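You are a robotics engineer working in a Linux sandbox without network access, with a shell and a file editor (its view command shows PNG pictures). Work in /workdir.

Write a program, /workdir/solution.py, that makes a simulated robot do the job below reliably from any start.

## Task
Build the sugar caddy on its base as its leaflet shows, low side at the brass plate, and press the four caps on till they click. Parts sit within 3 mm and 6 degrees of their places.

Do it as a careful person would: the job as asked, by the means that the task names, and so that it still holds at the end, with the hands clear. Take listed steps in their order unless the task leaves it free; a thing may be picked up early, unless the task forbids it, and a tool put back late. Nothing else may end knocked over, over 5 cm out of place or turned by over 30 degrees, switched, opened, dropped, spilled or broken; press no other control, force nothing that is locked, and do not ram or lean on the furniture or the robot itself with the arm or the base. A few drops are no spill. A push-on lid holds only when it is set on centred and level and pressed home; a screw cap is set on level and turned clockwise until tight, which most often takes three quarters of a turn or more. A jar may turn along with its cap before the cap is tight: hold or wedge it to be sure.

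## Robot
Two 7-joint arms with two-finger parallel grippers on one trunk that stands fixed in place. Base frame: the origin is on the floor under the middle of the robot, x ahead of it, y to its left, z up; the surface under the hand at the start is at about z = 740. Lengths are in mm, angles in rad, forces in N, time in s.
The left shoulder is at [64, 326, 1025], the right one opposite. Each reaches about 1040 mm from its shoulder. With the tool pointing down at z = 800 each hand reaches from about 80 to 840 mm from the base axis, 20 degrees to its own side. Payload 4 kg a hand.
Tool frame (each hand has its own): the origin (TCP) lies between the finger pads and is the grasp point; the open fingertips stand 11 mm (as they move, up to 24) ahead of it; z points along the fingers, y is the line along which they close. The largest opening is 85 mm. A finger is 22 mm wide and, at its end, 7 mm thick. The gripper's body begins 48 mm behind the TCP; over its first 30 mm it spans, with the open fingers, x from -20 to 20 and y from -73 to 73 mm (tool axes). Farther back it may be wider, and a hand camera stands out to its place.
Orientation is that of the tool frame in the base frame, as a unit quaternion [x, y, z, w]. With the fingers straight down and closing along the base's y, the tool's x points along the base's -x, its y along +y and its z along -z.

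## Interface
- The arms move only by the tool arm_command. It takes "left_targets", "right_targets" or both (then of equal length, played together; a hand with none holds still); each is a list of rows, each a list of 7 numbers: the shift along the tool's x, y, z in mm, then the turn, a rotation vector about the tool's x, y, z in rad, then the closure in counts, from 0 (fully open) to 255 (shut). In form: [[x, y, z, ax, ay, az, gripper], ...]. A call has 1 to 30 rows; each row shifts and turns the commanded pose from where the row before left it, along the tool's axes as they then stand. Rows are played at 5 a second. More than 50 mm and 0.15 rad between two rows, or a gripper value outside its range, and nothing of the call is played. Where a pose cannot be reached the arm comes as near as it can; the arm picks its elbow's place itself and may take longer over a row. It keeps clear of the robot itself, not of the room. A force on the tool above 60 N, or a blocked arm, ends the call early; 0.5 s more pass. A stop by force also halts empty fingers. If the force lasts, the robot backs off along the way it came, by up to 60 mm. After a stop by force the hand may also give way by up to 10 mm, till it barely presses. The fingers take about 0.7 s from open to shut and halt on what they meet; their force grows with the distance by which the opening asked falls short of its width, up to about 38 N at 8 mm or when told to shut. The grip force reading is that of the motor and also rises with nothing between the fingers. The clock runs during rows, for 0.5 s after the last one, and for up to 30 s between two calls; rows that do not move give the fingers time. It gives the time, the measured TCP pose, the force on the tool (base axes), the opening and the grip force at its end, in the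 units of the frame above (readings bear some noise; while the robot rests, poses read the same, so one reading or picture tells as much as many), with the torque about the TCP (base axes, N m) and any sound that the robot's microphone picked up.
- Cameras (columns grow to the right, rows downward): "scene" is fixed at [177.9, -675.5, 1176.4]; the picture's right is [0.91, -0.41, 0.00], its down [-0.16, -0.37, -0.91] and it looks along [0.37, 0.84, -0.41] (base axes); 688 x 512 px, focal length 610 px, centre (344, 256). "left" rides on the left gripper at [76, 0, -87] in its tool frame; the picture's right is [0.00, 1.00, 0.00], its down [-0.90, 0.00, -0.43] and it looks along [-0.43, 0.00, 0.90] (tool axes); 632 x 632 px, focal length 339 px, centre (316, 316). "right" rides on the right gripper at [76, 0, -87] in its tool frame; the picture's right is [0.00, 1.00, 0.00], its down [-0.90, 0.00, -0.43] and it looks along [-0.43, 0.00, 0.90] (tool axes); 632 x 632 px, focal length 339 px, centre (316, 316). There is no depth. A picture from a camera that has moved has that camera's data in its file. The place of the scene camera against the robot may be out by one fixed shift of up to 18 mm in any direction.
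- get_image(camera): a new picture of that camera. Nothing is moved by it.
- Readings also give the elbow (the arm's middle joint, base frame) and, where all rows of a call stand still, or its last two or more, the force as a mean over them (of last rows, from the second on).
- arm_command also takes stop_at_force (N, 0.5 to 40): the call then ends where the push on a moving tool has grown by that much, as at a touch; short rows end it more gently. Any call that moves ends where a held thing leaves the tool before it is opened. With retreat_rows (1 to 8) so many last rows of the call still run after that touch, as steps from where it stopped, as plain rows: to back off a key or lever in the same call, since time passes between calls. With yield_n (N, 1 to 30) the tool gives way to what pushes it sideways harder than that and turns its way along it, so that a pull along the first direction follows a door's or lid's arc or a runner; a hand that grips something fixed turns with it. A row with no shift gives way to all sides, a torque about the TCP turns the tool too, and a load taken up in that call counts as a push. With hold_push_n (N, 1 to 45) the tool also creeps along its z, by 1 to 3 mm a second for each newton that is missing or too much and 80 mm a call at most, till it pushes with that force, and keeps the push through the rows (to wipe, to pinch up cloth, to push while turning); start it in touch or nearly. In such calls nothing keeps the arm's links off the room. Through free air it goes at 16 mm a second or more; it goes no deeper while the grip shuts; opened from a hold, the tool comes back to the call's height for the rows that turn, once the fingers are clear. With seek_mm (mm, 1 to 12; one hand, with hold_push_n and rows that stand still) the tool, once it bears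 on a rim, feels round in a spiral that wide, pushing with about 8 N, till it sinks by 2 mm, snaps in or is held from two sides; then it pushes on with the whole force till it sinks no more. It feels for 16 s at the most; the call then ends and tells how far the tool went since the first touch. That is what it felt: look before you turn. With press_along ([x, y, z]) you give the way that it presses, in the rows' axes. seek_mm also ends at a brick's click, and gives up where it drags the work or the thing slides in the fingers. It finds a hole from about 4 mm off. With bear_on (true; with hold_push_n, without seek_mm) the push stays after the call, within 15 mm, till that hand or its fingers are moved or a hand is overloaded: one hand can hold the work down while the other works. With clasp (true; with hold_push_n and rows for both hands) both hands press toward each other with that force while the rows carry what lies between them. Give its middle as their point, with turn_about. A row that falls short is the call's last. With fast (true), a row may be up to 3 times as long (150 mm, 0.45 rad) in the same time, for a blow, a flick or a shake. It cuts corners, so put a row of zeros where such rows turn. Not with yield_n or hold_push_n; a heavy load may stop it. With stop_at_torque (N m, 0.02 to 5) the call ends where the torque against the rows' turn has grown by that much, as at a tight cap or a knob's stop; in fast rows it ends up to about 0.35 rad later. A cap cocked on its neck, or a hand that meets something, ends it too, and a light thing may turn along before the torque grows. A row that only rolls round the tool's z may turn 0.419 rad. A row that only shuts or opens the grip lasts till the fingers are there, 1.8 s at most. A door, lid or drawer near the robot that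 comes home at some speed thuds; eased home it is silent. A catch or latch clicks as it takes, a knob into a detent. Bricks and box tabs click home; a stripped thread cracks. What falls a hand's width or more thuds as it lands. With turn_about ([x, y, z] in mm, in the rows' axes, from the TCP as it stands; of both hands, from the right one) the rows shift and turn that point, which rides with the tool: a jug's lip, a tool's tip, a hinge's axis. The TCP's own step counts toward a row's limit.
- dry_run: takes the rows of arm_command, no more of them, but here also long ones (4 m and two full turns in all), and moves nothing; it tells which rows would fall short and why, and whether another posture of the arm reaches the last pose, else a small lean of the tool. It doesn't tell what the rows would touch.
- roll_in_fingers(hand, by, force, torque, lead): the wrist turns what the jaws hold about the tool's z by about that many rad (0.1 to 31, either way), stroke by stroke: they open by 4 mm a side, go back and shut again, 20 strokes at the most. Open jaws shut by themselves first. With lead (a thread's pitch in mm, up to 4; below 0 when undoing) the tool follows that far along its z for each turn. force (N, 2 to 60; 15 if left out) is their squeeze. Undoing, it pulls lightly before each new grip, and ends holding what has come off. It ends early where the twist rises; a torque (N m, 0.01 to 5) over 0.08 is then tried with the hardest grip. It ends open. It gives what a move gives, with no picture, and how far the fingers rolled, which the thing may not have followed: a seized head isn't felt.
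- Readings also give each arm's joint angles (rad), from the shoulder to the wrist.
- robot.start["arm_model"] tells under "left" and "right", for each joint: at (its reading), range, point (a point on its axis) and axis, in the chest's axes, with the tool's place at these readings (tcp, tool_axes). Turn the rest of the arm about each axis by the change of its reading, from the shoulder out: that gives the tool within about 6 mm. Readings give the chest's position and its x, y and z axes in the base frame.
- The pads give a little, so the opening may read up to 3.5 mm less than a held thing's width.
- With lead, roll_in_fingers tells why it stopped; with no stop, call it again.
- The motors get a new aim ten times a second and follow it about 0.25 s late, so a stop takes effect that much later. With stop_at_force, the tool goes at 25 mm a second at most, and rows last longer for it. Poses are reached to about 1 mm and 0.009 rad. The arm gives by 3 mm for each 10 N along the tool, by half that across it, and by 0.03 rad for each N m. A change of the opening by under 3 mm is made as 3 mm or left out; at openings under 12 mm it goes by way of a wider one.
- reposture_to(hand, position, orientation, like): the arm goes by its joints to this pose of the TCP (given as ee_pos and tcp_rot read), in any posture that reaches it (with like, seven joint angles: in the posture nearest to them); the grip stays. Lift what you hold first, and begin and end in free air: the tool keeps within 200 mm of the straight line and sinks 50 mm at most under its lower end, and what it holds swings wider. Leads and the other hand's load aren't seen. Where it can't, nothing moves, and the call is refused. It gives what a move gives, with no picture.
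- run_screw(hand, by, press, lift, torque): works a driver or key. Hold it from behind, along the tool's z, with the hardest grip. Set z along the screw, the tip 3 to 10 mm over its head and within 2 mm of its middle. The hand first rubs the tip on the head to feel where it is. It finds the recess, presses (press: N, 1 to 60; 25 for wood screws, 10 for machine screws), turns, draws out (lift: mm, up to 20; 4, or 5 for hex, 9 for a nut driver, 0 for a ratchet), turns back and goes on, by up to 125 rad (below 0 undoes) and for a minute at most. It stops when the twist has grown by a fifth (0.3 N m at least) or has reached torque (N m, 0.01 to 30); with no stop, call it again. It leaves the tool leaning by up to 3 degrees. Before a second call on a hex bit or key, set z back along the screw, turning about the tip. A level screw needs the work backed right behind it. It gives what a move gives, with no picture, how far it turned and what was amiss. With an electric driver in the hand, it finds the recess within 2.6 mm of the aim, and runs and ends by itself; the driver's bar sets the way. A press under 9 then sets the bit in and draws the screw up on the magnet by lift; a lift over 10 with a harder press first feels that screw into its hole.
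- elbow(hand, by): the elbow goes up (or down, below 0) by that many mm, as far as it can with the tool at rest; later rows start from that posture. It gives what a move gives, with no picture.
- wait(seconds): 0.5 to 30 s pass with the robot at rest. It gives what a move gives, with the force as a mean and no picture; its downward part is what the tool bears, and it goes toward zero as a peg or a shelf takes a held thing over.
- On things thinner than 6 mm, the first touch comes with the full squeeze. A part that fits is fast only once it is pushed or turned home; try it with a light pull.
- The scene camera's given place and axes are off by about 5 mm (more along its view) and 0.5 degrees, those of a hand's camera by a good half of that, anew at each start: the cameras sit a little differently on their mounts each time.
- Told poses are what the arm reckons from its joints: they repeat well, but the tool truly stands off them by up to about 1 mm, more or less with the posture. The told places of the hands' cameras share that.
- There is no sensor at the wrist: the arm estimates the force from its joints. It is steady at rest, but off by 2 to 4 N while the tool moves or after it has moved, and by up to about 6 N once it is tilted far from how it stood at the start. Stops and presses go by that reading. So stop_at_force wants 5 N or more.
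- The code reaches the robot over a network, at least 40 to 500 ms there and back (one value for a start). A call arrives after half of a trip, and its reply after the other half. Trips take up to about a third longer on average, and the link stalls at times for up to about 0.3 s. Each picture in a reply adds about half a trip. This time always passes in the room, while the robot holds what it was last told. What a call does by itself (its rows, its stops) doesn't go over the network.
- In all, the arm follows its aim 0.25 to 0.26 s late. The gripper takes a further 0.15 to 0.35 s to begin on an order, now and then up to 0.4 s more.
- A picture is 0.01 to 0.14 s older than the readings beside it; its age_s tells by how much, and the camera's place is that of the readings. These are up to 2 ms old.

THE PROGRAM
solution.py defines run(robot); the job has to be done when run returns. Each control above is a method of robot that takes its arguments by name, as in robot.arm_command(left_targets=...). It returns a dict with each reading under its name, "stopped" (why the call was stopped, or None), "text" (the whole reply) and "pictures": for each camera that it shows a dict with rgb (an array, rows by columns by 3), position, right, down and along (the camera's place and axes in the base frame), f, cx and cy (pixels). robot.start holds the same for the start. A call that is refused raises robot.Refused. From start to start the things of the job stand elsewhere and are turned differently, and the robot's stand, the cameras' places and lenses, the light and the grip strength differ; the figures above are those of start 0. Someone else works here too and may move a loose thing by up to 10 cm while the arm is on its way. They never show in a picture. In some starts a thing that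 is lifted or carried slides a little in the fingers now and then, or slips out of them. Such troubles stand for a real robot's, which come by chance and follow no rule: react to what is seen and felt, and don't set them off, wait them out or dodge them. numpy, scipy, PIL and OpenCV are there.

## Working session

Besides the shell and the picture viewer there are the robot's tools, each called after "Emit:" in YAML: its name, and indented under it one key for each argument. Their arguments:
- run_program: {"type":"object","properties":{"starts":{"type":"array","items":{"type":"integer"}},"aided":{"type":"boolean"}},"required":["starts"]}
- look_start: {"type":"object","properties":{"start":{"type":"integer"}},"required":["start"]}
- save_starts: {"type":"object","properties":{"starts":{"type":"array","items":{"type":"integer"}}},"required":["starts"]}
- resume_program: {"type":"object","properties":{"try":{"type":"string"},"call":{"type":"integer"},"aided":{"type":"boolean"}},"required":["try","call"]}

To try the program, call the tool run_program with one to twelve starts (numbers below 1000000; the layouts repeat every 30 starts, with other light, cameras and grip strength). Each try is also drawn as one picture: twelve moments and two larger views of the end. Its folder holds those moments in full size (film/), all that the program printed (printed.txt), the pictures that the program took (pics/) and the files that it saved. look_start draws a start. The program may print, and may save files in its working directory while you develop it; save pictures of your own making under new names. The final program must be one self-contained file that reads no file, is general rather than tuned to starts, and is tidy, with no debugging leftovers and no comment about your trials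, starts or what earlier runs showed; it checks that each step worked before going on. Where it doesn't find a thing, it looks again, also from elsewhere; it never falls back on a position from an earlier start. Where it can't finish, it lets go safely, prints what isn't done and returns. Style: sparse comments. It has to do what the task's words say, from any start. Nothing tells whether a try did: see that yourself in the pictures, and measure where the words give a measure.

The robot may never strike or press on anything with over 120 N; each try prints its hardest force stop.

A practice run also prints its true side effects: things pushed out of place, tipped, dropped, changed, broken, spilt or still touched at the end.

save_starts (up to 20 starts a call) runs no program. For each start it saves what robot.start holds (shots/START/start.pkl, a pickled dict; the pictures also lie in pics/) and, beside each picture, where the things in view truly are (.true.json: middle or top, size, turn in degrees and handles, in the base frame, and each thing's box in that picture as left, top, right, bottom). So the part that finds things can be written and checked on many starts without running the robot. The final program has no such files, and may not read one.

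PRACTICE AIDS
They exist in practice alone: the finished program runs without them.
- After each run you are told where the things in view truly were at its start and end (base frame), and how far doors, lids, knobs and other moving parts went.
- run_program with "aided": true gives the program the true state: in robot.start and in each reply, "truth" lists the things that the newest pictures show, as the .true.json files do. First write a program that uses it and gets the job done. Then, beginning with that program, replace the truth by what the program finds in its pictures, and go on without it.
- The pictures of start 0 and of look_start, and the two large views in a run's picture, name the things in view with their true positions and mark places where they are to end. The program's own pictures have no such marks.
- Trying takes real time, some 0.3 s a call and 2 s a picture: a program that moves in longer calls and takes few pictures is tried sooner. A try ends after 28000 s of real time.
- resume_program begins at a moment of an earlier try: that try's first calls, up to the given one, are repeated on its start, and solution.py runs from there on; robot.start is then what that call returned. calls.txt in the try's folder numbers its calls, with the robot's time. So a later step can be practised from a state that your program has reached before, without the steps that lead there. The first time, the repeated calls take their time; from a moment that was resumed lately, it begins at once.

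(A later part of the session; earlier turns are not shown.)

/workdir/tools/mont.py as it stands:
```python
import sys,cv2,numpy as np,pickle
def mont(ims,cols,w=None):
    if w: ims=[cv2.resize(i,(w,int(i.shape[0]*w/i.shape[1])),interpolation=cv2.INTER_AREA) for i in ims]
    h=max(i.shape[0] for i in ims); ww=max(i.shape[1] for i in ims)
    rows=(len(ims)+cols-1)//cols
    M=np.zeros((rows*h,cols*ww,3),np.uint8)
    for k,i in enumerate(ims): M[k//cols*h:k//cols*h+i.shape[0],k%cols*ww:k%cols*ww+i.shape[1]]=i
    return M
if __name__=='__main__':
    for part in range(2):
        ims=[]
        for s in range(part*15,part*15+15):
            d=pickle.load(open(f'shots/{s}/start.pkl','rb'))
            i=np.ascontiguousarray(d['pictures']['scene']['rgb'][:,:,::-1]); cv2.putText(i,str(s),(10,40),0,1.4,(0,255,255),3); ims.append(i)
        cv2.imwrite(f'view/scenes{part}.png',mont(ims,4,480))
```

View /workdir/view/a.png

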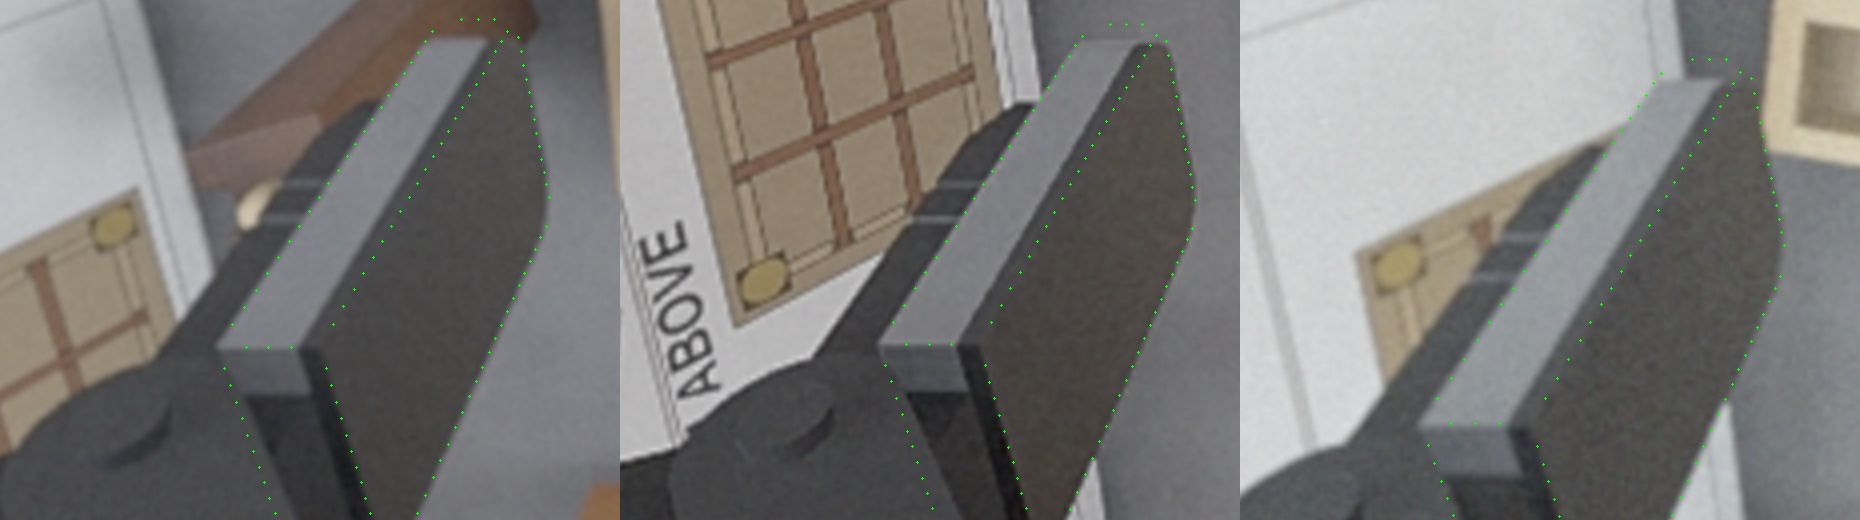

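```bash
cd /workdir && ls -la . src tools runs && cat src/10_head.py src/20_shapes.py src/30_kit.py
```

```text
.:
total 64
drwxr-xr-x 10 agent agent  4096 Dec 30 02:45 .
drwxr-xr-x 22 root  root   4096 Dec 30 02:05 ..
drwxr-xr-x  2 agent agent  4096 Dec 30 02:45 __pycache__
drwxr-xr-x  2 agent agent  4096 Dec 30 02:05 pics
drwxr-xr-x 11 agent agent  4096 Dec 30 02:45 runs
drwxr-xr-x 32 agent agent  4096 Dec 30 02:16 shots
-rw-r--r--  1 agent agent 24224 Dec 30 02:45 solution.py
drwxr-xr-x  2 agent agent  4096 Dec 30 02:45 src
drwxr-xr-x  3 agent agent  4096 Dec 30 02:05 start0
drwxr-xr-x  2 agent agent  4096 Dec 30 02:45 tools
drwxr-xr-x  2 agent agent  4096 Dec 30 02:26 view

runs:
total 44
drwxr-xr-x 11 agent agent 4096 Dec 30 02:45 .
drwxr-xr-x 10 agent agent 4096 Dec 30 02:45 ..
drwxr-xr-x  3 agent agent 4096 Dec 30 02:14 002_start1
drwxr-xr-x  4 agent agent 4096 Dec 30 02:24 004_start1
drwxr-xr-x  4 agent agent 4096 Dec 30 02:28 005_start1
drwxr-xr-x  4 agent agent 4096 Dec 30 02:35 006_start0
drwxr-xr-x  4 agent agent 4096 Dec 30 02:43 007_start1
drwxr-xr-x  4 agent agent 4096 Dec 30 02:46 008_start0
drwxr-xr-x  4 agent agent 4096 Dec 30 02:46 008_start16
drwxr-xr-x  4 agent agent 4096 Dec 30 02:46 008_start3
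drwxr-xr-x  4 agent agent 4096 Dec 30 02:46 008_start7

src:
total 40
drwxr-xr-x  2 agent agent 4096 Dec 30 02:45 .
drwxr-xr-x 10 agent agent 4096 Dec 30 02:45 ..
-rw-r--r--  1 agent agent 1194 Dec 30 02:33 10_head.py
-rw-r--r--  1 agent agent 4000 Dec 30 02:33 20_shapes.py
-rw-r--r--  1 agent agent 2613 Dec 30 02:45 30_kit.py
-rw-r--r--  1 agent agent 7954 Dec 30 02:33 40_view.py
-rw-r--r--  1 agent agent 6944 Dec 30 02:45 50_hand.py
-rw-r--r--  1 agent agent 1519 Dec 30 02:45 90_main.py

tools:
total 36
drwxr-xr-x  2 agent agent 4096 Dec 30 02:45 .
drwxr-xr-x 10 agent agent 4096 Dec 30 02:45 ..
-rw-r--r--  1 agent agent 2408 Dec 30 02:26 base_lib.py
-rwxr-xr-x  1 agent agent  262 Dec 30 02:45 build.sh
-rw-r--r--  1 agent agent 2655 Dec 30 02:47 dev.py
-rw-r--r--  1 agent agent  797 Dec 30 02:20 mont.py
-rw-r--r--  1 agent agent  861 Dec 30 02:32 rect.py
-rw-r--r--  1 agent agent  774 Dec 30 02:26 show.py
-rw-r--r--  1 agent agent  703 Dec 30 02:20 summ.py
"""Builds the sugar caddy. Lengths in mm, angles in rad, poses as 4x4 matrices in the base frame."""
import itertools

import cv2
import numpy as np
from scipy import ndimage
from scipy.optimize import least_squares
from scipy.spatial import cKDTree
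from scipy.spatial.transform import Rotation

PI = np.pi


# ---------------------------------------------------------------- poses

def pose(p=(0, 0, 0), rot=(0, 0, 0)):
    T = np.eye(4)
    T[:3, :3] = Rotation.from_rotvec(np.array(rot, float)).as_matrix()
    T[:3, 3] = p
    return T


def shift(x=0.0, y=0.0, z=0.0, yaw=0.0):
    return pose((x, y, z), (0, 0, yaw))


def twist(v):
    return pose(v[:3], v[3:])


def untwist(T):
    return np.r_[T[:3, 3], Rotation.from_matrix(T[:3, :3]).as_rotvec()]


def inv(T):
    out = np.eye(4)
    out[:3, :3] = T[:3, :3].T
    out[:3, 3] = -T[:3, :3].T @ T[:3, 3]
    return out


def apply(T, X):
    return np.asarray(X, float) @ T[:3, :3].T + T[:3, 3]


def yaw_of(T):
    return np.arctan2(T[1, 0], T[0, 0])


def wrap(a):
    return (a + PI) % (2 * PI) - PI


def norm(v):
    return np.linalg.norm(v, axis=-1)


def cross2(a, b):
    return a[..., 0] * b[..., 1] - a[..., 1] * b[..., 0]


# ---------------------------------------------------------------- shapes

class Shape:
    """A union of prisms (rings, low, high) along one axis, with sample points on its creases."""

    def __init__(self, prisms, axis=2, step=2.0, plain=()):
        self.order = [0, 1, 2] if axis == 2 else [0, 2, 1] if axis == 1 else [1, 2, 0]
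        self.prisms = []
        edges = []
        for k, (rings, lo, hi) in enumerate(list(prisms) + list(plain)):
            a = np.vstack(rings).astype(float)
            b = np.vstack([np.roll(r, -1, axis=0) for r in rings]).astype(float)
            self.prisms.append((a, b, lo, hi))
            if k < len(prisms):
                for p, q in zip(a, b):
                    edges += [((*p, lo), (*q, lo)), ((*p, hi), (*q, hi)), ((*p, lo), (*p, hi))]
        back = np.argsort(self.order)
        self.corners = np.vstack([np.c_[a, np.full(len(a), h)] for a, _, lo, hi in self.prisms
                                  for h in (lo, hi)])[:, back]
        self.low, self.high = self.corners.min(0), self.corners.max(0)
        if edges:
            self.sample(np.array(edges)[..., back], step)

    def sample(self, edges, step):
        points, dirs = [], []
        for p, q in edges:
            length = norm(q - p)
            if length > 3.5:
                n = max(1, int((length - 2.4) / step + 0.5))
                s = 1.2 + (np.arange(n) + 0.5) * (length - 2.4) / n
                points.append(p + s[:, None] * (q - p) / length)
                dirs.append(np.tile((q - p) / length, (n, 1)))
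        points, dirs = np.vstack(points), np.vstack(dirs)
        u = np.cross(dirs, (0.31, 0.53, 0.79))
        u /= norm(u)[:, None]
        a = np.arange(24)[:, None, None] * PI / 12
        around = np.cos(a) * u + np.sin(a) * np.cross(dirs, u)
        solid = self.contains((points + 0.2 * around).reshape(-1, 3)).reshape(24, -1)
        share = solid.mean(0)
        keep = (abs(share - 0.5) > 0.1) & (share < 0.95)
        out = -(around * solid[..., None]).sum(0)[keep]
        self.points, self.dirs = points[keep], dirs[keep]
        self.out, self.convex = out / norm(out)[:, None], share[keep] < 0.5

    @staticmethod
    def in_rings(a, b, p):
        x, y = p[:, :1], p[:, 1:2]
        spans = (a[:, 1] > y) != (b[:, 1] > y)
        at = a[:, 0] + (y - a[:, 1]) * (b[:, 0] - a[:, 0]) / (b[:, 1] - a[:, 1] + 1e-12)
        return (spans & (x < at)).sum(1) % 2 == 1

    def contains(self, X):
        X = X[:, self.order]
        inside = np.zeros(len(X), bool)
        for a, b, lo, hi in self.prisms:
            inside |= (X[:, 2] > lo) & (X[:, 2] < hi) & self.in_rings(a, b, X)
        return inside

    def hides(self, eye, X):
        """Which lines of sight from eye to X pass through the shape."""
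        d = X - eye + 1e-9
        t = (np.array([self.low, self.high])[:, None] - eye) / d
        near = np.flatnonzero(np.maximum(t.min(0).max(1), 0) < np.minimum(t.max(0).min(1), 1))
        eye, d = eye[self.order], d[near][:, self.order]
        hit = np.zeros(len(X), bool)
        for a, b, lo, hi in self.prisms if len(near) else ():
            t = np.sort((np.array([lo, hi]) - eye[2]) / d[:, 2:], axis=1).clip(0, 1)
            p, r = eye[:2] + t[:, :1] * d[:, :2], (t[:, 1:] - t[:, :1]) * d[:, :2]
            w, e = a - p[:, None], b - a
            den = cross2(r[:, None], e) + 1e-12
            s, u = cross2(w, e) / den, cross2(w, r[:, None]) / den
            cuts = ((s >= 0) & (s <= 1) & (u >= 0) & (u <= 1)).any(1)
            hit[near] |= (t[:, 1] > t[:, 0]) & (cuts | self.in_rings(a, b, p))
        return hit

    def outline(self, eye):
        """Sample points, their directions and their outward directions."""
        return self.points - self.out * self.convex[:, None] * ROUNDING, self.dirs, self.out


def box(x0, x1, y0, y1):
    return np.array([(x0, y0), (x1, y0), (x1, y1), (x0, y1)], float)


def circle(r, n=12):
    a = np.arange(n) * 2 * PI / n
    return r * np.c_[np.cos(a), np.sin(a)]


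# ---------------------------------------------------------------- the kit

ROUNDING = 0.15
HALF_X, HALF_Y = 118.0, 78.0
SOCKET, SOCKET_DEPTH, BASE_THICK = 29.2, 12.0, 20.0
NOTCH_X, NOTCH_Y, SLOT, THICK = 39.3, 26.0, 10.2, 9.0


def base_shape():
    rim, h = box(-140, 140, -100, 100), SOCKET / 2
    holes = [box(x - h, x + h, y - h, y + h) for x in (-HALF_X, HALF_X) for y in (-HALF_Y, HALF_Y)]
    return Shape([([rim], -BASE_THICK, -SOCKET_DEPTH), ([rim] + holes, -SOCKET_DEPTH, 0)], step=3.0)


def post_shape(height):
    g = SLOT / 2
    grooved = [(-14, -14), (14, -14), (14, -g), (9, -g), (9, g), (14, g), (14, 14),
               (g, 14), (g, 9), (-g, 9), (-g, 14), (-14, 14)]
    return Shape([([box(-14, 14, -14, 14)], 0, SOCKET_DEPTH), ([np.array(grooved)], SOCKET_DEPTH, height)],
                 step=1.5, plain=[([circle(4.6)], height, height + 8.5)])


def top_line(half, height, slope, notches, floor):
    """A board's top edge from +x to -x, with chamfered notches."""
    g, c = SLOT / 2, 3.0
    line = [(half, height + slope * half)]
    for x in notches:
        line += [(x + g + c, height + slope * (x + g + c)), (x + g, height + slope * (x + g) - c), (x + g, floor),
                 (x - g, floor), (x - g, height + slope * (x - g) - c), (x - g - c, height + slope * (x - g - c))]
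    return line + [(-half, height - slope * half)]


def foot_line(half, slots=(), depth=0.0):
    """A board's lower edge from -x to +x, with chamfered corners and slots."""
    g, c = SLOT / 2, 2.0
    line = [(-half, c), (c - half, 0)]
    for x in slots:
        line += [(x - g - c, 0), (x - g, c), (x - g, depth), (x + g, depth), (x + g, c), (x + g + c, 0)]
    return line + [(half - c, 0), (half, c)]


def board(outline):
    return Shape([([np.array(outline, float)], -THICK / 2, THICK / 2)], axis=1)


SLOPE = 32 / (2 * HALF_Y)
SHAPES = {
    "base": base_shape(),
    "short post": post_shape(64.0),
    "tall post": post_shape(96.0),
    "front board": board(foot_line(108.5) + top_line(108.5, 46, 0, (NOTCH_X, -NOTCH_X), 32)),
    "back board": board(foot_line(108.5) + top_line(108.5, 78, 0, (NOTCH_X, -NOTCH_X), 64)),
    "end board": board(foot_line(68.5) + top_line(68.5, 62, SLOPE, (NOTCH_Y, -NOTCH_Y), 36)),
    "long divider": board([(-122.5, 36), (-112.5, 36)] + foot_line(112.5) + [(112.5, 36), (122.5, 36)]
                          + top_line(122.5, 50, 0, (NOTCH_X, -NOTCH_X), 25)),
    "sloped divider": board([(-82.5, 32), (-72.5, 32)] + foot_line(72.5, (-NOTCH_Y, NOTCH_Y), 25)
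                            + [(72.5, 61), (82.5, 61)] + top_line(82.5, 62, SLOPE, (), 0)),
}
```

```bash
cd /workdir && cat src/40_view.py src/50_hand.py src/90_main.py
```

```text
# ---------------------------------------------------------------- pictures and edge fitting

class Body:
    def __init__(self, name, shape, T=None):
        self.name, self.shape, self.T = name, shape, T


class View:
    """One picture with its camera pose; `blocked` marks the pixels that the gripper covers."""

    def __init__(self, picture, T, blocked=None):
        self.T, self.f = T, picture["f"]
        self.centre = np.array([picture["cx"], picture["cy"]]) - 0.5
        self.rgb = picture["rgb"]
        self.smooth = cv2.GaussianBlur(self.rgb.astype(np.float32), (0, 0), 0.7)
        self.size = np.array(self.rgb.shape[1::-1])
        self.blocked = np.zeros(self.rgb.shape[:2], bool) if blocked is None else blocked

    def project(self, X):
        q = apply(inv(self.T), X)
        return q[..., :2] / np.maximum(q[..., 2:], 1e-3) * self.f + self.centre

    def on_plane(self, uv, z):
        ray = np.concatenate([(uv - self.centre) / self.f, np.ones_like(uv[..., :1])], -1) @ self.T[:3, :3].T
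        return self.T[:3, 3] + ray * (z - self.T[2, 3]) / ray[..., 2:]

    def shows(self, uv, margin=3):
        ok = ((uv > margin) & (uv < self.size - 1 - margin)).all(-1)
        i = np.where(ok[..., None], uv, 0).round().astype(int)
        return ok & ~self.blocked[i[..., 1], i[..., 0]]

    def read(self, uv, image=None):
        image = self.smooth if image is None else image
        flat = np.clip(uv, -10, 2000).reshape(-1, 2).astype(np.float32)
        n = len(flat)
        grid = np.concatenate([flat, np.zeros((-n % 512 + 512, 2), np.float32)]).reshape(-1, 512, 2)
        out = cv2.remap(image, grid, None, cv2.INTER_LINEAR, borderMode=cv2.BORDER_REPLICATE)
        return out.reshape(-1, *image.shape[2:])[:n].reshape(uv.shape[:-1] + image.shape[2:])

    def clear(self, X, scene):
        """Which points are in the picture and not hidden by a body of the scene."""
        ok = self.shows(self.project(X))
        for body in scene:
            back, i = inv(body.T), np.flatnonzero(ok)
            ok[i] = ~body.shape.hides(apply(back, self.T[:3, 3]), apply(back, X[i]))
        return ok

    def edges(self, bodies, scene):
        """The visible edge samples of the bodies: points, pixels, image normals."""
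        found = []
        for body in bodies:
            X, d, out = body.shape.outline(apply(inv(body.T), self.T[:3, 3]))
            R = body.T[:3, :3]
            found.append((apply(body.T, X), d @ R.T, out @ R.T))
        X, d, out = (np.vstack(v) for v in zip(*found))
        ok = self.clear(X + 0.45 * out, list(bodies) + [b for b in scene if b not in bodies])
        X, d = X[ok], d[ok]
        uv = self.project(X)
        along = self.project(X + 0.5 * d) - uv
        ok = norm(along) > 0.15 * self.f * 0.5 / norm(X - self.T[:3, 3])
        along = along[ok] / norm(along[ok])[:, None]
        return X[ok], uv[ok], along[:, ::-1] * (-1, 1)

    def profiles(self, uv, normal, reach):
        """Edge strength along each normal, every half pixel, and the brightness there."""
        s = np.arange(-2 * reach - 1, 2 * reach + 2) * 0.5
        along = normal[:, ::-1] * (1, -1)
        line = uv[:, None] + s[:, None] * normal[:, None]
        colour = sum(self.read(line + k * along[:, None]) for k in (-1.5, 0, 1.5)) / 3
        slope = norm(colour[:, 2:] - colour[:, :-2])
        return slope * self.shows(line[:, 1:-1], 1), colour[:, 1:-1].mean(-1)

    def jacobian(self, X, normal, pivot):
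        """Pixels along the normal for each unit of twist in the pivot's frame."""
        q = apply(inv(self.T), X)
        g = np.c_[normal, -(normal * q[:, :2]).sum(1) / q[:, 2]] * (self.f / q[:, 2:])
        g = g @ self.T[:3, :3].T @ pivot[:3, :3]
        return np.c_[g, np.cross(apply(inv(pivot), X), g)]


class Fit:
    def __init__(self, move, support, count, info):
        self.move, self.support, self.count, self.info = move, support, count, info


def edge_weight(slope, light):
    c = slope / (light + 25)
    return c * c / (c * c + 0.035 ** 2)


def move_bodies(bodies, M):
    for body in bodies:
        body.T = M @ body.T


def search_edges(views, bodies, scene, pivot, sigma):
    """The twist within about 2.5 sigma that lays the most edge samples on picture edges."""
    rows, reach = [], 24
    for view in views:
        X, uv, normal = view.edges(bodies, scene)
        pick = slice(None, None, 1 + len(X) * len(views) // 500)
        slope, light = view.profiles(uv[pick], normal[pick], reach)
        ridge = slope >= ndimage.maximum_filter1d(slope, 3, axis=1)
        rows.append((view.jacobian(X[pick], normal[pick], pivot), edge_weight(slope, light) * ridge))
    J, score = (np.vstack(v) for v in zip(*rows))
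    if len(J) < 8:
        return np.zeros(6)
    rng, index = np.random.default_rng(0), np.arange(len(J))
    best, spread = np.zeros((1, 6)), np.array(sigma, float)
    widest = np.sqrt(((J * spread) ** 2).sum(1).mean())
    for level in range(6):
        blur = max(0.8, 0.3 * widest * 0.55 ** level)
        k = np.arange(-int(6 * blur), int(6 * blur) + 1) * 0.5
        soft = ndimage.grey_dilation(np.log(score + 1e-3), structure=-0.5 * (k[None] / blur) ** 2, mode="nearest")
        soft = np.exp(soft)
        trial = np.repeat(best, 2400 // len(best), 0)
        trial = np.vstack([best, trial + rng.normal(size=trial.shape) * spread])
        at = (2 * (trial @ J.T + reach)).round().clip(0, 4 * reach).astype(int)
        value = soft[index, at].mean(1) - 0.004 * ((trial / sigma) ** 2).sum(1)
        best = trial[np.argsort(-value)[:40 if level < 3 else 8]]
        spread = spread * 0.45
    return best[0]


def fit_edges(views, bodies, scene, pivot, sigma, search=True):
    """Moves the bodies as one onto the pictures' edges; sigma is the prior in the pivot's axes."""
    sigma = np.array(sigma, float)
    total = search_edges(views, bodies, scene, pivot, sigma) if search else np.zeros(6)
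    move_bodies(bodies, pivot @ twist(total) @ inv(pivot))
    support, count, info = 0.0, 0, np.zeros((6, 6))
    for widths in ((2.0, 1.5, 1.2), (1.2, 1.0, 0.8), (0.8, 0.7, 0.7)):
        rows = []
        for view in views:
            X, uv, normal = view.edges(bodies, scene)
            slope, light = view.profiles(uv, normal, 5)
            a, b, c = slope[:, :-2], slope[:, 1:-1], slope[:, 2:]
            at = np.arange(-9, 10) * 0.5 + 0.25 * (c - a) / np.maximum(2 * b - a - c, 1e-6)
            weight = edge_weight(b, light[:, 1:-1]) * ((b > a) & (b >= c) & (a > 0) & (c > 0))
            rows.append((view.jacobian(X, normal, pivot @ twist(total)), at.clip(-9, 9), weight,
                         uncrowded(uv, normal)))
        J, at, weight, alone = (np.concatenate(v) for v in zip(*rows))
        if len(J) < 8:
            break
        step, index = np.zeros(6), np.arange(len(J))
        for width in widths * 2:
            miss = at - (J @ step)[:, None]
            vote = weight / (1 + (miss / width) ** 2) ** 2
            k = vote.argmax(1)
            w = vote[index, k] * alone
            info = J.T @ (J * w[:, None])
            step = np.linalg.solve(info + np.diag(sigma ** -2), J.T @ (w * at[index, k]) - total / sigma ** 2)
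        near = (weight * (abs(miss) < 1.3)).max(1)
        support, count = float((near * alone).sum() / alone.sum()), len(J)
        before, total = twist(total), untwist(twist(total) @ twist(step))
        move_bodies(bodies, pivot @ twist(total) @ inv(before) @ inv(pivot))
    return Fit(total, support, count, info)


def uncrowded(uv, normal):
    """A low weight for samples with another edge of the model running close beside them."""
    weight = np.ones(len(uv))
    if len(uv) > 1:
        i, j = cKDTree(uv).query_pairs(4.5, output_type="ndarray").T
        gap = abs(((uv[i] - uv[j]) * normal[i]).sum(1))
        close = (gap > 0.4) & (gap < 3.2) & (abs((normal[i] * normal[j]).sum(1)) > 0.8)
        weight[i[close]] = weight[j[close]] = 0.1
    return weight


# ---------------------------------------------------------------- the hands

DOWN = pose(rot=(0, PI, 0))
MOUNT = np.array([[0, -0.9028, -0.43, 76.2], [1, 0, 0, 0], [0, -0.43, 0.9028, -86.7], [0, 0, 0, 1]])
WRIST, UPPER_ARM, FOREARM = 309.0, 421.0, 314.0


class Setback(Exception):
    """A step that did not work out."""


def tool_pose(p, heading, tilt=0.0):
    """Fingers down, the camera looking along the heading; tilt raises the camera's side."""
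    return shift(*p, heading) @ pose(rot=(0, tilt, 0)) @ DOWN


def heading_of(T):
    return np.arctan2(-T[0, 1], T[1, 1])


def camera_over(p, heading, tilt):
    """The tool pose that puts the camera at p."""
    T = tool_pose((0, 0, 0), heading, tilt)
    return shift(*(np.array(p) - apply(T, MOUNT[:3, 3]))) @ T


def tip_reach(opening):
    """How far the fingertips stand ahead of the TCP."""
    return np.interp(opening, (0, 18, 30, 42, 55, 70, 85), (24, 23.8, 23.0, 21.7, 19.5, 16, 11))


def gripper_blocks(opening):
    """Convex blocks, as corner points in the tool frame, that cover the fingers and the palm."""
    y, z = opening / 2, tip_reach(opening)
    knuckle = np.interp(opening, (0, 18, 50, 85), (-64, -70, -81, -93))
    outer = np.interp(opening, (0, 18, 50, 85), (63, 67, 73, 73))
    sides = [(11, [(y, z), (y + 7, z), (y + 13, z - 7), (y + 14, z - 40), (y, z - 40)]),
             (14, [(y + 14, z - 40), (y + 33, z - 45), (outer, knuckle), (outer - 20, knuckle - 8), (y, z - 50)]),
             (19.5, [(y + 1, z - 38), (y + 13, z - 38), (26, -85), (2, -85)])]
    blocks = [np.array([(x, s * a, b) for x in (-half, half) for a, b in ring])
              for half, ring in sides for s in (-1, 1)]
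    return blocks + [np.array(list(itertools.product((-20, 20), (-24, 24), (-48, -90))), float)]


def between(A, B, turn=None, step=45.0, swing=0.14):
    """Poses from A (left out) to B, turning about the vertical by `turn` or else the short way."""
    if turn is None:
        turn = wrap(heading_of(B) - heading_of(A))
    rest = untwist(inv(shift(yaw=turn) @ A) @ B)[3:]
    travel = B[:3, 3] - A[:3, 3]
    n = int(max(1, np.ceil(norm(travel) / step), np.ceil((abs(turn) + norm(rest)) / swing)))
    out = []
    for k in np.arange(1, n + 1) / n:
        T = shift(yaw=turn * k) @ A @ pose(rot=rest * k)
        T[:3, 3] = A[:3, 3] + travel * k
        out.append(T)
    return out


def at_height(T, z):
    return shift(z=z - T[2, 3]) @ T


class Hand:
    def __init__(self, robot, side):
        self.robot, self.side = robot, side
        self.sign = 1 if side == "left" else -1
        chest = np.array(robot.start["chest position"])
        self.shoulder = chest + robot.start["arm_model"][side]["point"][1]
        self.lens = np.eye(4)
        self.closure = 0
        self.read(robot.start)

    def read(self, reply):
        self.T = pose(reply[self.side + "_ee_pos"], Rotation.from_quat(reply[self.side + "_tcp_rot"]).as_rotvec())
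        self.opening = reply[self.side + "_opening"]
        self.force = np.array(reply[self.side + "_force"])
        self.roll = reply[self.side + "_joint angles"][6]
        self.elbow = np.array(reply[self.side + "_elbow"])
        return reply

    def rows(self, path, start):
        steps = [untwist(inv(A) @ B) for A, B in zip([start] + path[:-1], path)]
        return [[*map(float, step), self.closure] for step in steps]

    def play(self, path, **options):
        """Plays a list of tool poses, taken as steps from the present reading."""
        rows = self.rows(path, self.T)
        for i in range(0, len(rows), 30):
            reply = self.read(self.robot.arm_command(**{self.side + "_targets": rows[i:i + 30]}, **options))
            if reply["stopped"]:
                break
        return reply

    def line(self, T, step=45.0, **options):
        return self.play(between(self.T, T, step=step), **options)

    def grip(self, opening):
        """Drives the fingers to an opening; 0 shuts them with the full force."""
        self.closure = int(round(np.clip(255 - 3 * opening, 0, 255)))
        return self.play([self.T] * 2)

    def posture(self, T):
        """With the elbow up: the wrist's distance, its bend and roll, and the forearm's bearing."""
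        to_wrist = apply(T, (0, 0, -WRIST)) - self.shoulder
        d = norm(to_wrist)
        ahead = to_wrist / d
        up = np.array([0, 0, 1]) - ahead[2] * ahead
        a = np.arccos(np.clip((d * d + UPPER_ARM ** 2 - FOREARM ** 2) / (2 * d * UPPER_ARM), -1, 1))
        forearm = to_wrist - UPPER_ARM * (np.cos(a) * ahead + np.sin(a) * up / norm(up))
        f = forearm @ T[:3, :3] / norm(forearm)
        return d, np.arccos(f[2]), -self.sign * np.arctan2(f[1], f[0]), np.arctan2(to_wrist[1], to_wrist[0])

    def strain(self, T):
        """0 for an easy pose, about 1 for a doubtful one, 10 and more out of reach."""
        d, bend, roll, _ = self.posture(T)
        return (max(0, (d - 660) / 50) ** 2 + 10 * (d > 728) + max(0, (330 - d) / 50) ** 2
                + max(0, (bend - 1.75) / 0.2) ** 2 + max(0, (abs(roll) - 2.4) / 0.6) ** 2)

    def turns_to(self, T, start, roll, bearing):
        """The turns about the vertical that lead to T, the one that suits the wrist first."""
        _, _, new_roll, new_bearing = self.posture(T)
        wanted = -self.sign * (new_roll - roll) + wrap(new_bearing - bearing)
        short = wrap(heading_of(T) - heading_of(start))
        return sorted((short, short - np.copysign(2 * PI, short)), key=lambda turn: abs(turn - wanted))

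    def turns(self, T):
        forearm = apply(self.T, (0, 0, -WRIST)) - self.elbow
        return self.turns_to(T, self.T, self.roll, np.arctan2(forearm[1], forearm[0]))

    def reaches(self, path):
        """Asks the robot whether it could follow the path from where it is."""
        path = path[::-1][::len(path) // 30 + 1][::-1]
        try:
            return "every row is in reach" in self.robot.dry_run(
                **{self.side + "_targets": self.rows(path, self.T)})["text"]
        except self.robot.Refused:
            return False

    def look(self):
        picture = self.robot.get_image(camera=self.side)["pictures"][self.side]
        return self.view(picture)

    def view(self, picture):
        axes = np.array([picture["right"], picture["down"], picture["along"]]).T
        told = pose(picture["position"], Rotation.from_matrix(axes).as_rotvec())
        view = View(picture, told @ self.lens)
        view.told, view.tool, view.opening = told, told @ inv(MOUNT), self.opening
        mask = np.zeros(view.blocked.shape, np.uint8)
        for block in gripper_blocks(self.opening):
            block = block.copy()
            block[:, 2] = np.maximum(block[:, 2], -85)
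            uv = view.project(apply(view.tool, block))
            cv2.fillConvexPoly(mask, cv2.convexHull(uv.round().astype(np.int32)), 1)
        view.blocked = cv2.dilate(mask, np.ones((7, 7), np.uint8)) > 0
        return view

import pickle
def run(robot):
    hands=[Hand(robot,'left'),Hand(robot,'right')]
    out=[]
    def go(h,T,z=None):
        z=max(h.T[2,3],T[2,3]) if z is None else z
        for turn in h.turns(T):
            A,B=at_height(h.T,z),at_height(T,z)
            path=between(h.T,A)+between(A,B,turn)+between(B,T)
            ok=h.reaches(path)
            if ok: break
            print('  no reach',turn)
        if not ok: return False
        pred=h.posture(T); r=h.play(path)
        print(h.side,T[:3,3].round(),'turn %.2f'%turn,'err',untwist(inv(T)@h.T).round(3),'q7 %.2f pred %.2f bend %.2f pred %.2f d %.0f'%(h.roll,pred[2],r[h.side+'_joint angles'][5],pred[1],pred[0]),r['stopped'],r['t'])
        return True
    def pic(h,tag):
        P=robot.get_image(camera=h.side)['pictures'][h.side]; out.append((tag,h.side,P,h.T,h.opening))
    base=[t for t in robot.start['truth'] if t['name']=='caddy base'][0]['centre']
    for h in hands:
        go(h,camera_over((420,480*h.sign,1150),-h.sign*PI/2,0.0)); pic(h,'s')
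    for h in hands:
        for p in ((480,240),(400,0)):
            go(h,camera_over((p[0],p[1]*h.sign,1150),-h.sign*PI/2,0.0)); pic(h,'s')
        if go(h,camera_over((base[0]-210,base[1]+40*h.sign,1020),-h.sign*PI/2,0.15)): pic(h,'plate')
        for a in (-h.sign*PI/2,PI,h.sign*PI/2):
            if go(h,camera_over((base[0]-50*np.cos(a),base[1]-50*np.sin(a),1060),a,0.15)): pic(h,'c')
        go(h,tool_pose((330,540*h.sign,1060),PI+h.sign*0.6))
    pickle.dump(out,open('survey.pkl','wb'))
```

```bash
cd /workdir && cat tools/dev.py tools/build.sh tools/show.py; cat /tmp/t7.py
```

```text
import glob,sys,pickle,json,time
sys.path.insert(0,'/workdir/tools')
from mont import mont
for _f in sorted(glob.glob('/workdir/src/[0-8]*.py')): exec(compile(open(_f).read(),_f,'exec'))
np.set_printoptions(precision=3,suppress=True,linewidth=170)
def cam_T(P):
    T=np.eye(4); T[:3,:3]=Rotation.from_matrix(np.array([P['right'],P['down'],P['along']]).T).as_matrix(); T[:3,3]=P['position']; return T
def tool_T(d,h):
    T=np.eye(4); T[:3,:3]=Rotation.from_quat(d[h+'_tcp_rot']).as_matrix(); T[:3,3]=d[h+'_ee_pos']; return T
def load(f):
    P,d=pickle.load(open(f,'rb')); b=np.zeros((632,632),bool); b[365:]=True
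    v=View(P,cam_T(P),b); v.d=d; return v
def draw(v,bodies,scene=(),sc=2,crop=None,gam=0.7,pad=25):
    im=cv2.resize(np.ascontiguousarray((255*(v.rgb[:,:,::-1]/255.)**gam).astype(np.uint8)),None,fx=sc,fy=sc,interpolation=cv2.INTER_CUBIC)
    X,uv,n=v.edges(bodies,scene)
    for p in (uv+0.5)*sc-0.5: cv2.circle(im,(int(round(p[0])),int(round(p[1]))),0 if sc<2.5 else 1,(0,255,0),-1)
    if crop is True and len(uv):
        a=np.maximum(uv.min(0)-pad,0)*sc; b=(uv.max(0)+pad)*sc; im=im[int(a[1]):int(b[1]),int(a[0]):int(b[0])]
    elif crop: im=im[int(crop[1]*sc):int(crop[3]*sc),int(crop[0]*sc):int(crop[2]*sc)]
    return np.ascontiguousarray(im)
def resid(v,bodies,scene=()):
    X,uv,n=v.edges(bodies,scene); slope,light=v.profiles(uv,n,3)
    a,b,c=slope[:,:-2],slope[:,1:-1],slope[:,2:]
    at=np.arange(-5,6)*.5+0.25*(c-a)/np.maximum(2*b-a-c,1e-6)
    w=edge_weight(b,light[:,1:-1])*((b>a)&(b>=c)); k=(w*b/(1+(at/2)**2)).argmax(1); i=np.arange(len(X))
    return X,uv,n,at[i,k],w[i,k]*uncrowded(uv,n)
class FakeRobot:
    class Refused(Exception): pass
    def __init__(s,n): s.start=pickle.load(open(f'/workdir/shots/{n%30}/start.pkl','rb'))
def truth(n):
    T={}
    for c in ('scene','left','right'):
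        for t in json.load(open(f'/workdir/shots/{n%30}/pics/000_{c}.true.json'))['things']: T[(t['name'],tuple(t['centre']))]=t
    return list(T.values())
NAMES={'caddy base':'base','low front board':'front board','tall back board':'back board','sloped end board':'end board','brass post cap':'cap'}
def true_bodies(n):
    out=[]
    for t in truth(n):
        k=NAMES.get(t['name'],t['name'])
        if k in SHAPES: out.append(Body(k,SHAPES[k],shift(*t['centre'][:2],t['foot_top_z'][k=='base'],np.radians(t['yaw']))))
    return out
def survey(run,n):
    r=FakeRobot(n); H={s:Hand(r,s) for s in('left','right')}; V=[]
    for tag,side,P,T,op in pickle.load(open(f'/workdir/runs/{run}_start{n}/survey.pkl','rb')):
        H[side].opening=op; v=H[side].view(P); v.tag,v.side,v.read_T=tag,side,T; V.append(v)
    return V
#!/bin/bash
cd /workdir
if [ "$1" = final ]; then cat src/[0-9]*.py | grep -v '# DEV$' > solution.py; else cat src/[0-9]*.py > solution.py; [ -f src/dev_extra.py ] && cat src/dev_extra.py >> solution.py; fi
python3 -m py_compile solution.py && wc -l solution.py
import sys,cv2,pickle,numpy as np
sys.path.insert(0,'tools')
from mont import mont
# usage: show.py out cols scale x0,y0,x1,y1 files...
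out,cols,sc,crop=sys.argv[1],int(sys.argv[2]),float(sys.argv[3]),[int(v) for v in sys.argv[4].split(',')]
rot='r' in sys.argv[5]
ims=[]
for f in sys.argv[6:]:
    i=cv2.imread(f) if f.endswith(('png','jpg')) else np.ascontiguousarray(pickle.load(open(f,'rb'))[0]['rgb'][:,:,::-1])
    i=i[crop[1]:crop[3],crop[0]:crop[2]]
    if rot: i=i[::-1,::-1]
    if 'g' in sys.argv[5]: i=(255*(i/255.)**0.6).astype(np.uint8)
    i=cv2.resize(i,None,fx=sc,fy=sc,interpolation=cv2.INTER_CUBIC if sc>1 else cv2.INTER_AREA)
    cv2.putText(i,f.split('/')[-1],(5,15),0,0.5,(0,255,255),1)
    ims.append(i)
cv2.imwrite('view/'+out+'.png',mont(ims,cols))
exec(open('tools/dev.py').read())
def pads(op):
    y,z=op/2,tip_reach(op)
    return Shape([([box(-11,11,a,b)],z-37,z) for a,b in((y,y+6.7),(-y-6.7,-y))],step=1.5)
ims=[]
for n in (0,3,7,16):
  V=survey('008',n)
  for side in('left','right'):
   for mode in (0,1):
    obs=[]
    for v in V:
        if v.side!=side: continue
        B=true_bodies(n)
        for g,names in enumerate((('base',),('front board','back board','long divider'),('end board','sloped divider'))):
            G=[b for b in B if b.name in names]
            f=fit_edges([v],G,B,G[0].T.copy(),[3,3,3,.007,.007,.015])
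            f=fit_edges([v],G,B,G[0].T.copy(),[5,5,5,.02,.02,.02],False)
            if f.count>150 and f.support>.6:
                told=v.told.copy()
                if mode: told[:3,3]+=v.read_T[:3,3]-v.tool[:3,3]
                C=np.linalg.inv(f.info/ (0.5**2*8)+np.diag([1e-4]*3+[1]*3))+np.diag([.4,.4,.4,.001,.001,.001])**2
                obs.append((g,told,inv(v.T)@G[0].T,np.linalg.inv(np.linalg.cholesky(C)),[b for b in true_bodies(n) if b.name in names][0].T))
    def res(x,raw=False):
        out=[]
        for g,told,M,W,T0 in obs:
            T=T0@shift(x[7+3*g],x[8+3*g],x[6],x[9+3*g])
            e=untwist(inv(T)@told@twist(x[:6])@M); out.append(e if raw else W@e)
        return np.array(out) if raw else np.r_[np.concatenate(out),x[:3]/3,x[3:6]/.005,x[6]/3,x[7:]/100]
    s=least_squares(res,np.zeros(16),loss='soft_l1',x_scale=[1,1,1,.003,.003,.003,1]+[1,1,.003]*3)
    sd=np.sqrt(np.diag(np.linalg.inv(s.jac.T@s.jac)))
    print(n,side,mode,len(obs),'cost %.1f'%s.cost,'lens',s.x[:3].round(2),(s.x[3:6]*1000).round(1),'z %.2f'%s.x[6],'sd',sd[:3].round(2),(sd[3:6]*1000).round(1),'rack',s.x[10:12].round(2),s.x[13:15].round(2))
    if mode==0:
        o=[]
        for v in V:
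          if v.side==side and v.tag=='c':
            v.T=v.told@twist(s.x[:6]); v.blocked[:]=False
            b=Body('p',pads(85.2),v.tool.copy()); f=fit_edges([v],[b],[],b.T.copy(),[1.5,1.5,1.5,1e-4,1e-4,1e-4]); o.append(f.move[:3])
        print('     pads',np.array(o).round(2).tolist(),round(f.support,2)); 
        if side=='left': ims.append(draw(v:=[u for u in V if u.side==side and u.tag=='c'][-1],[b],sc=4,crop=(60,360,215,490)))
cv2.imwrite('view/a.png',mont(ims[:3],3))
```

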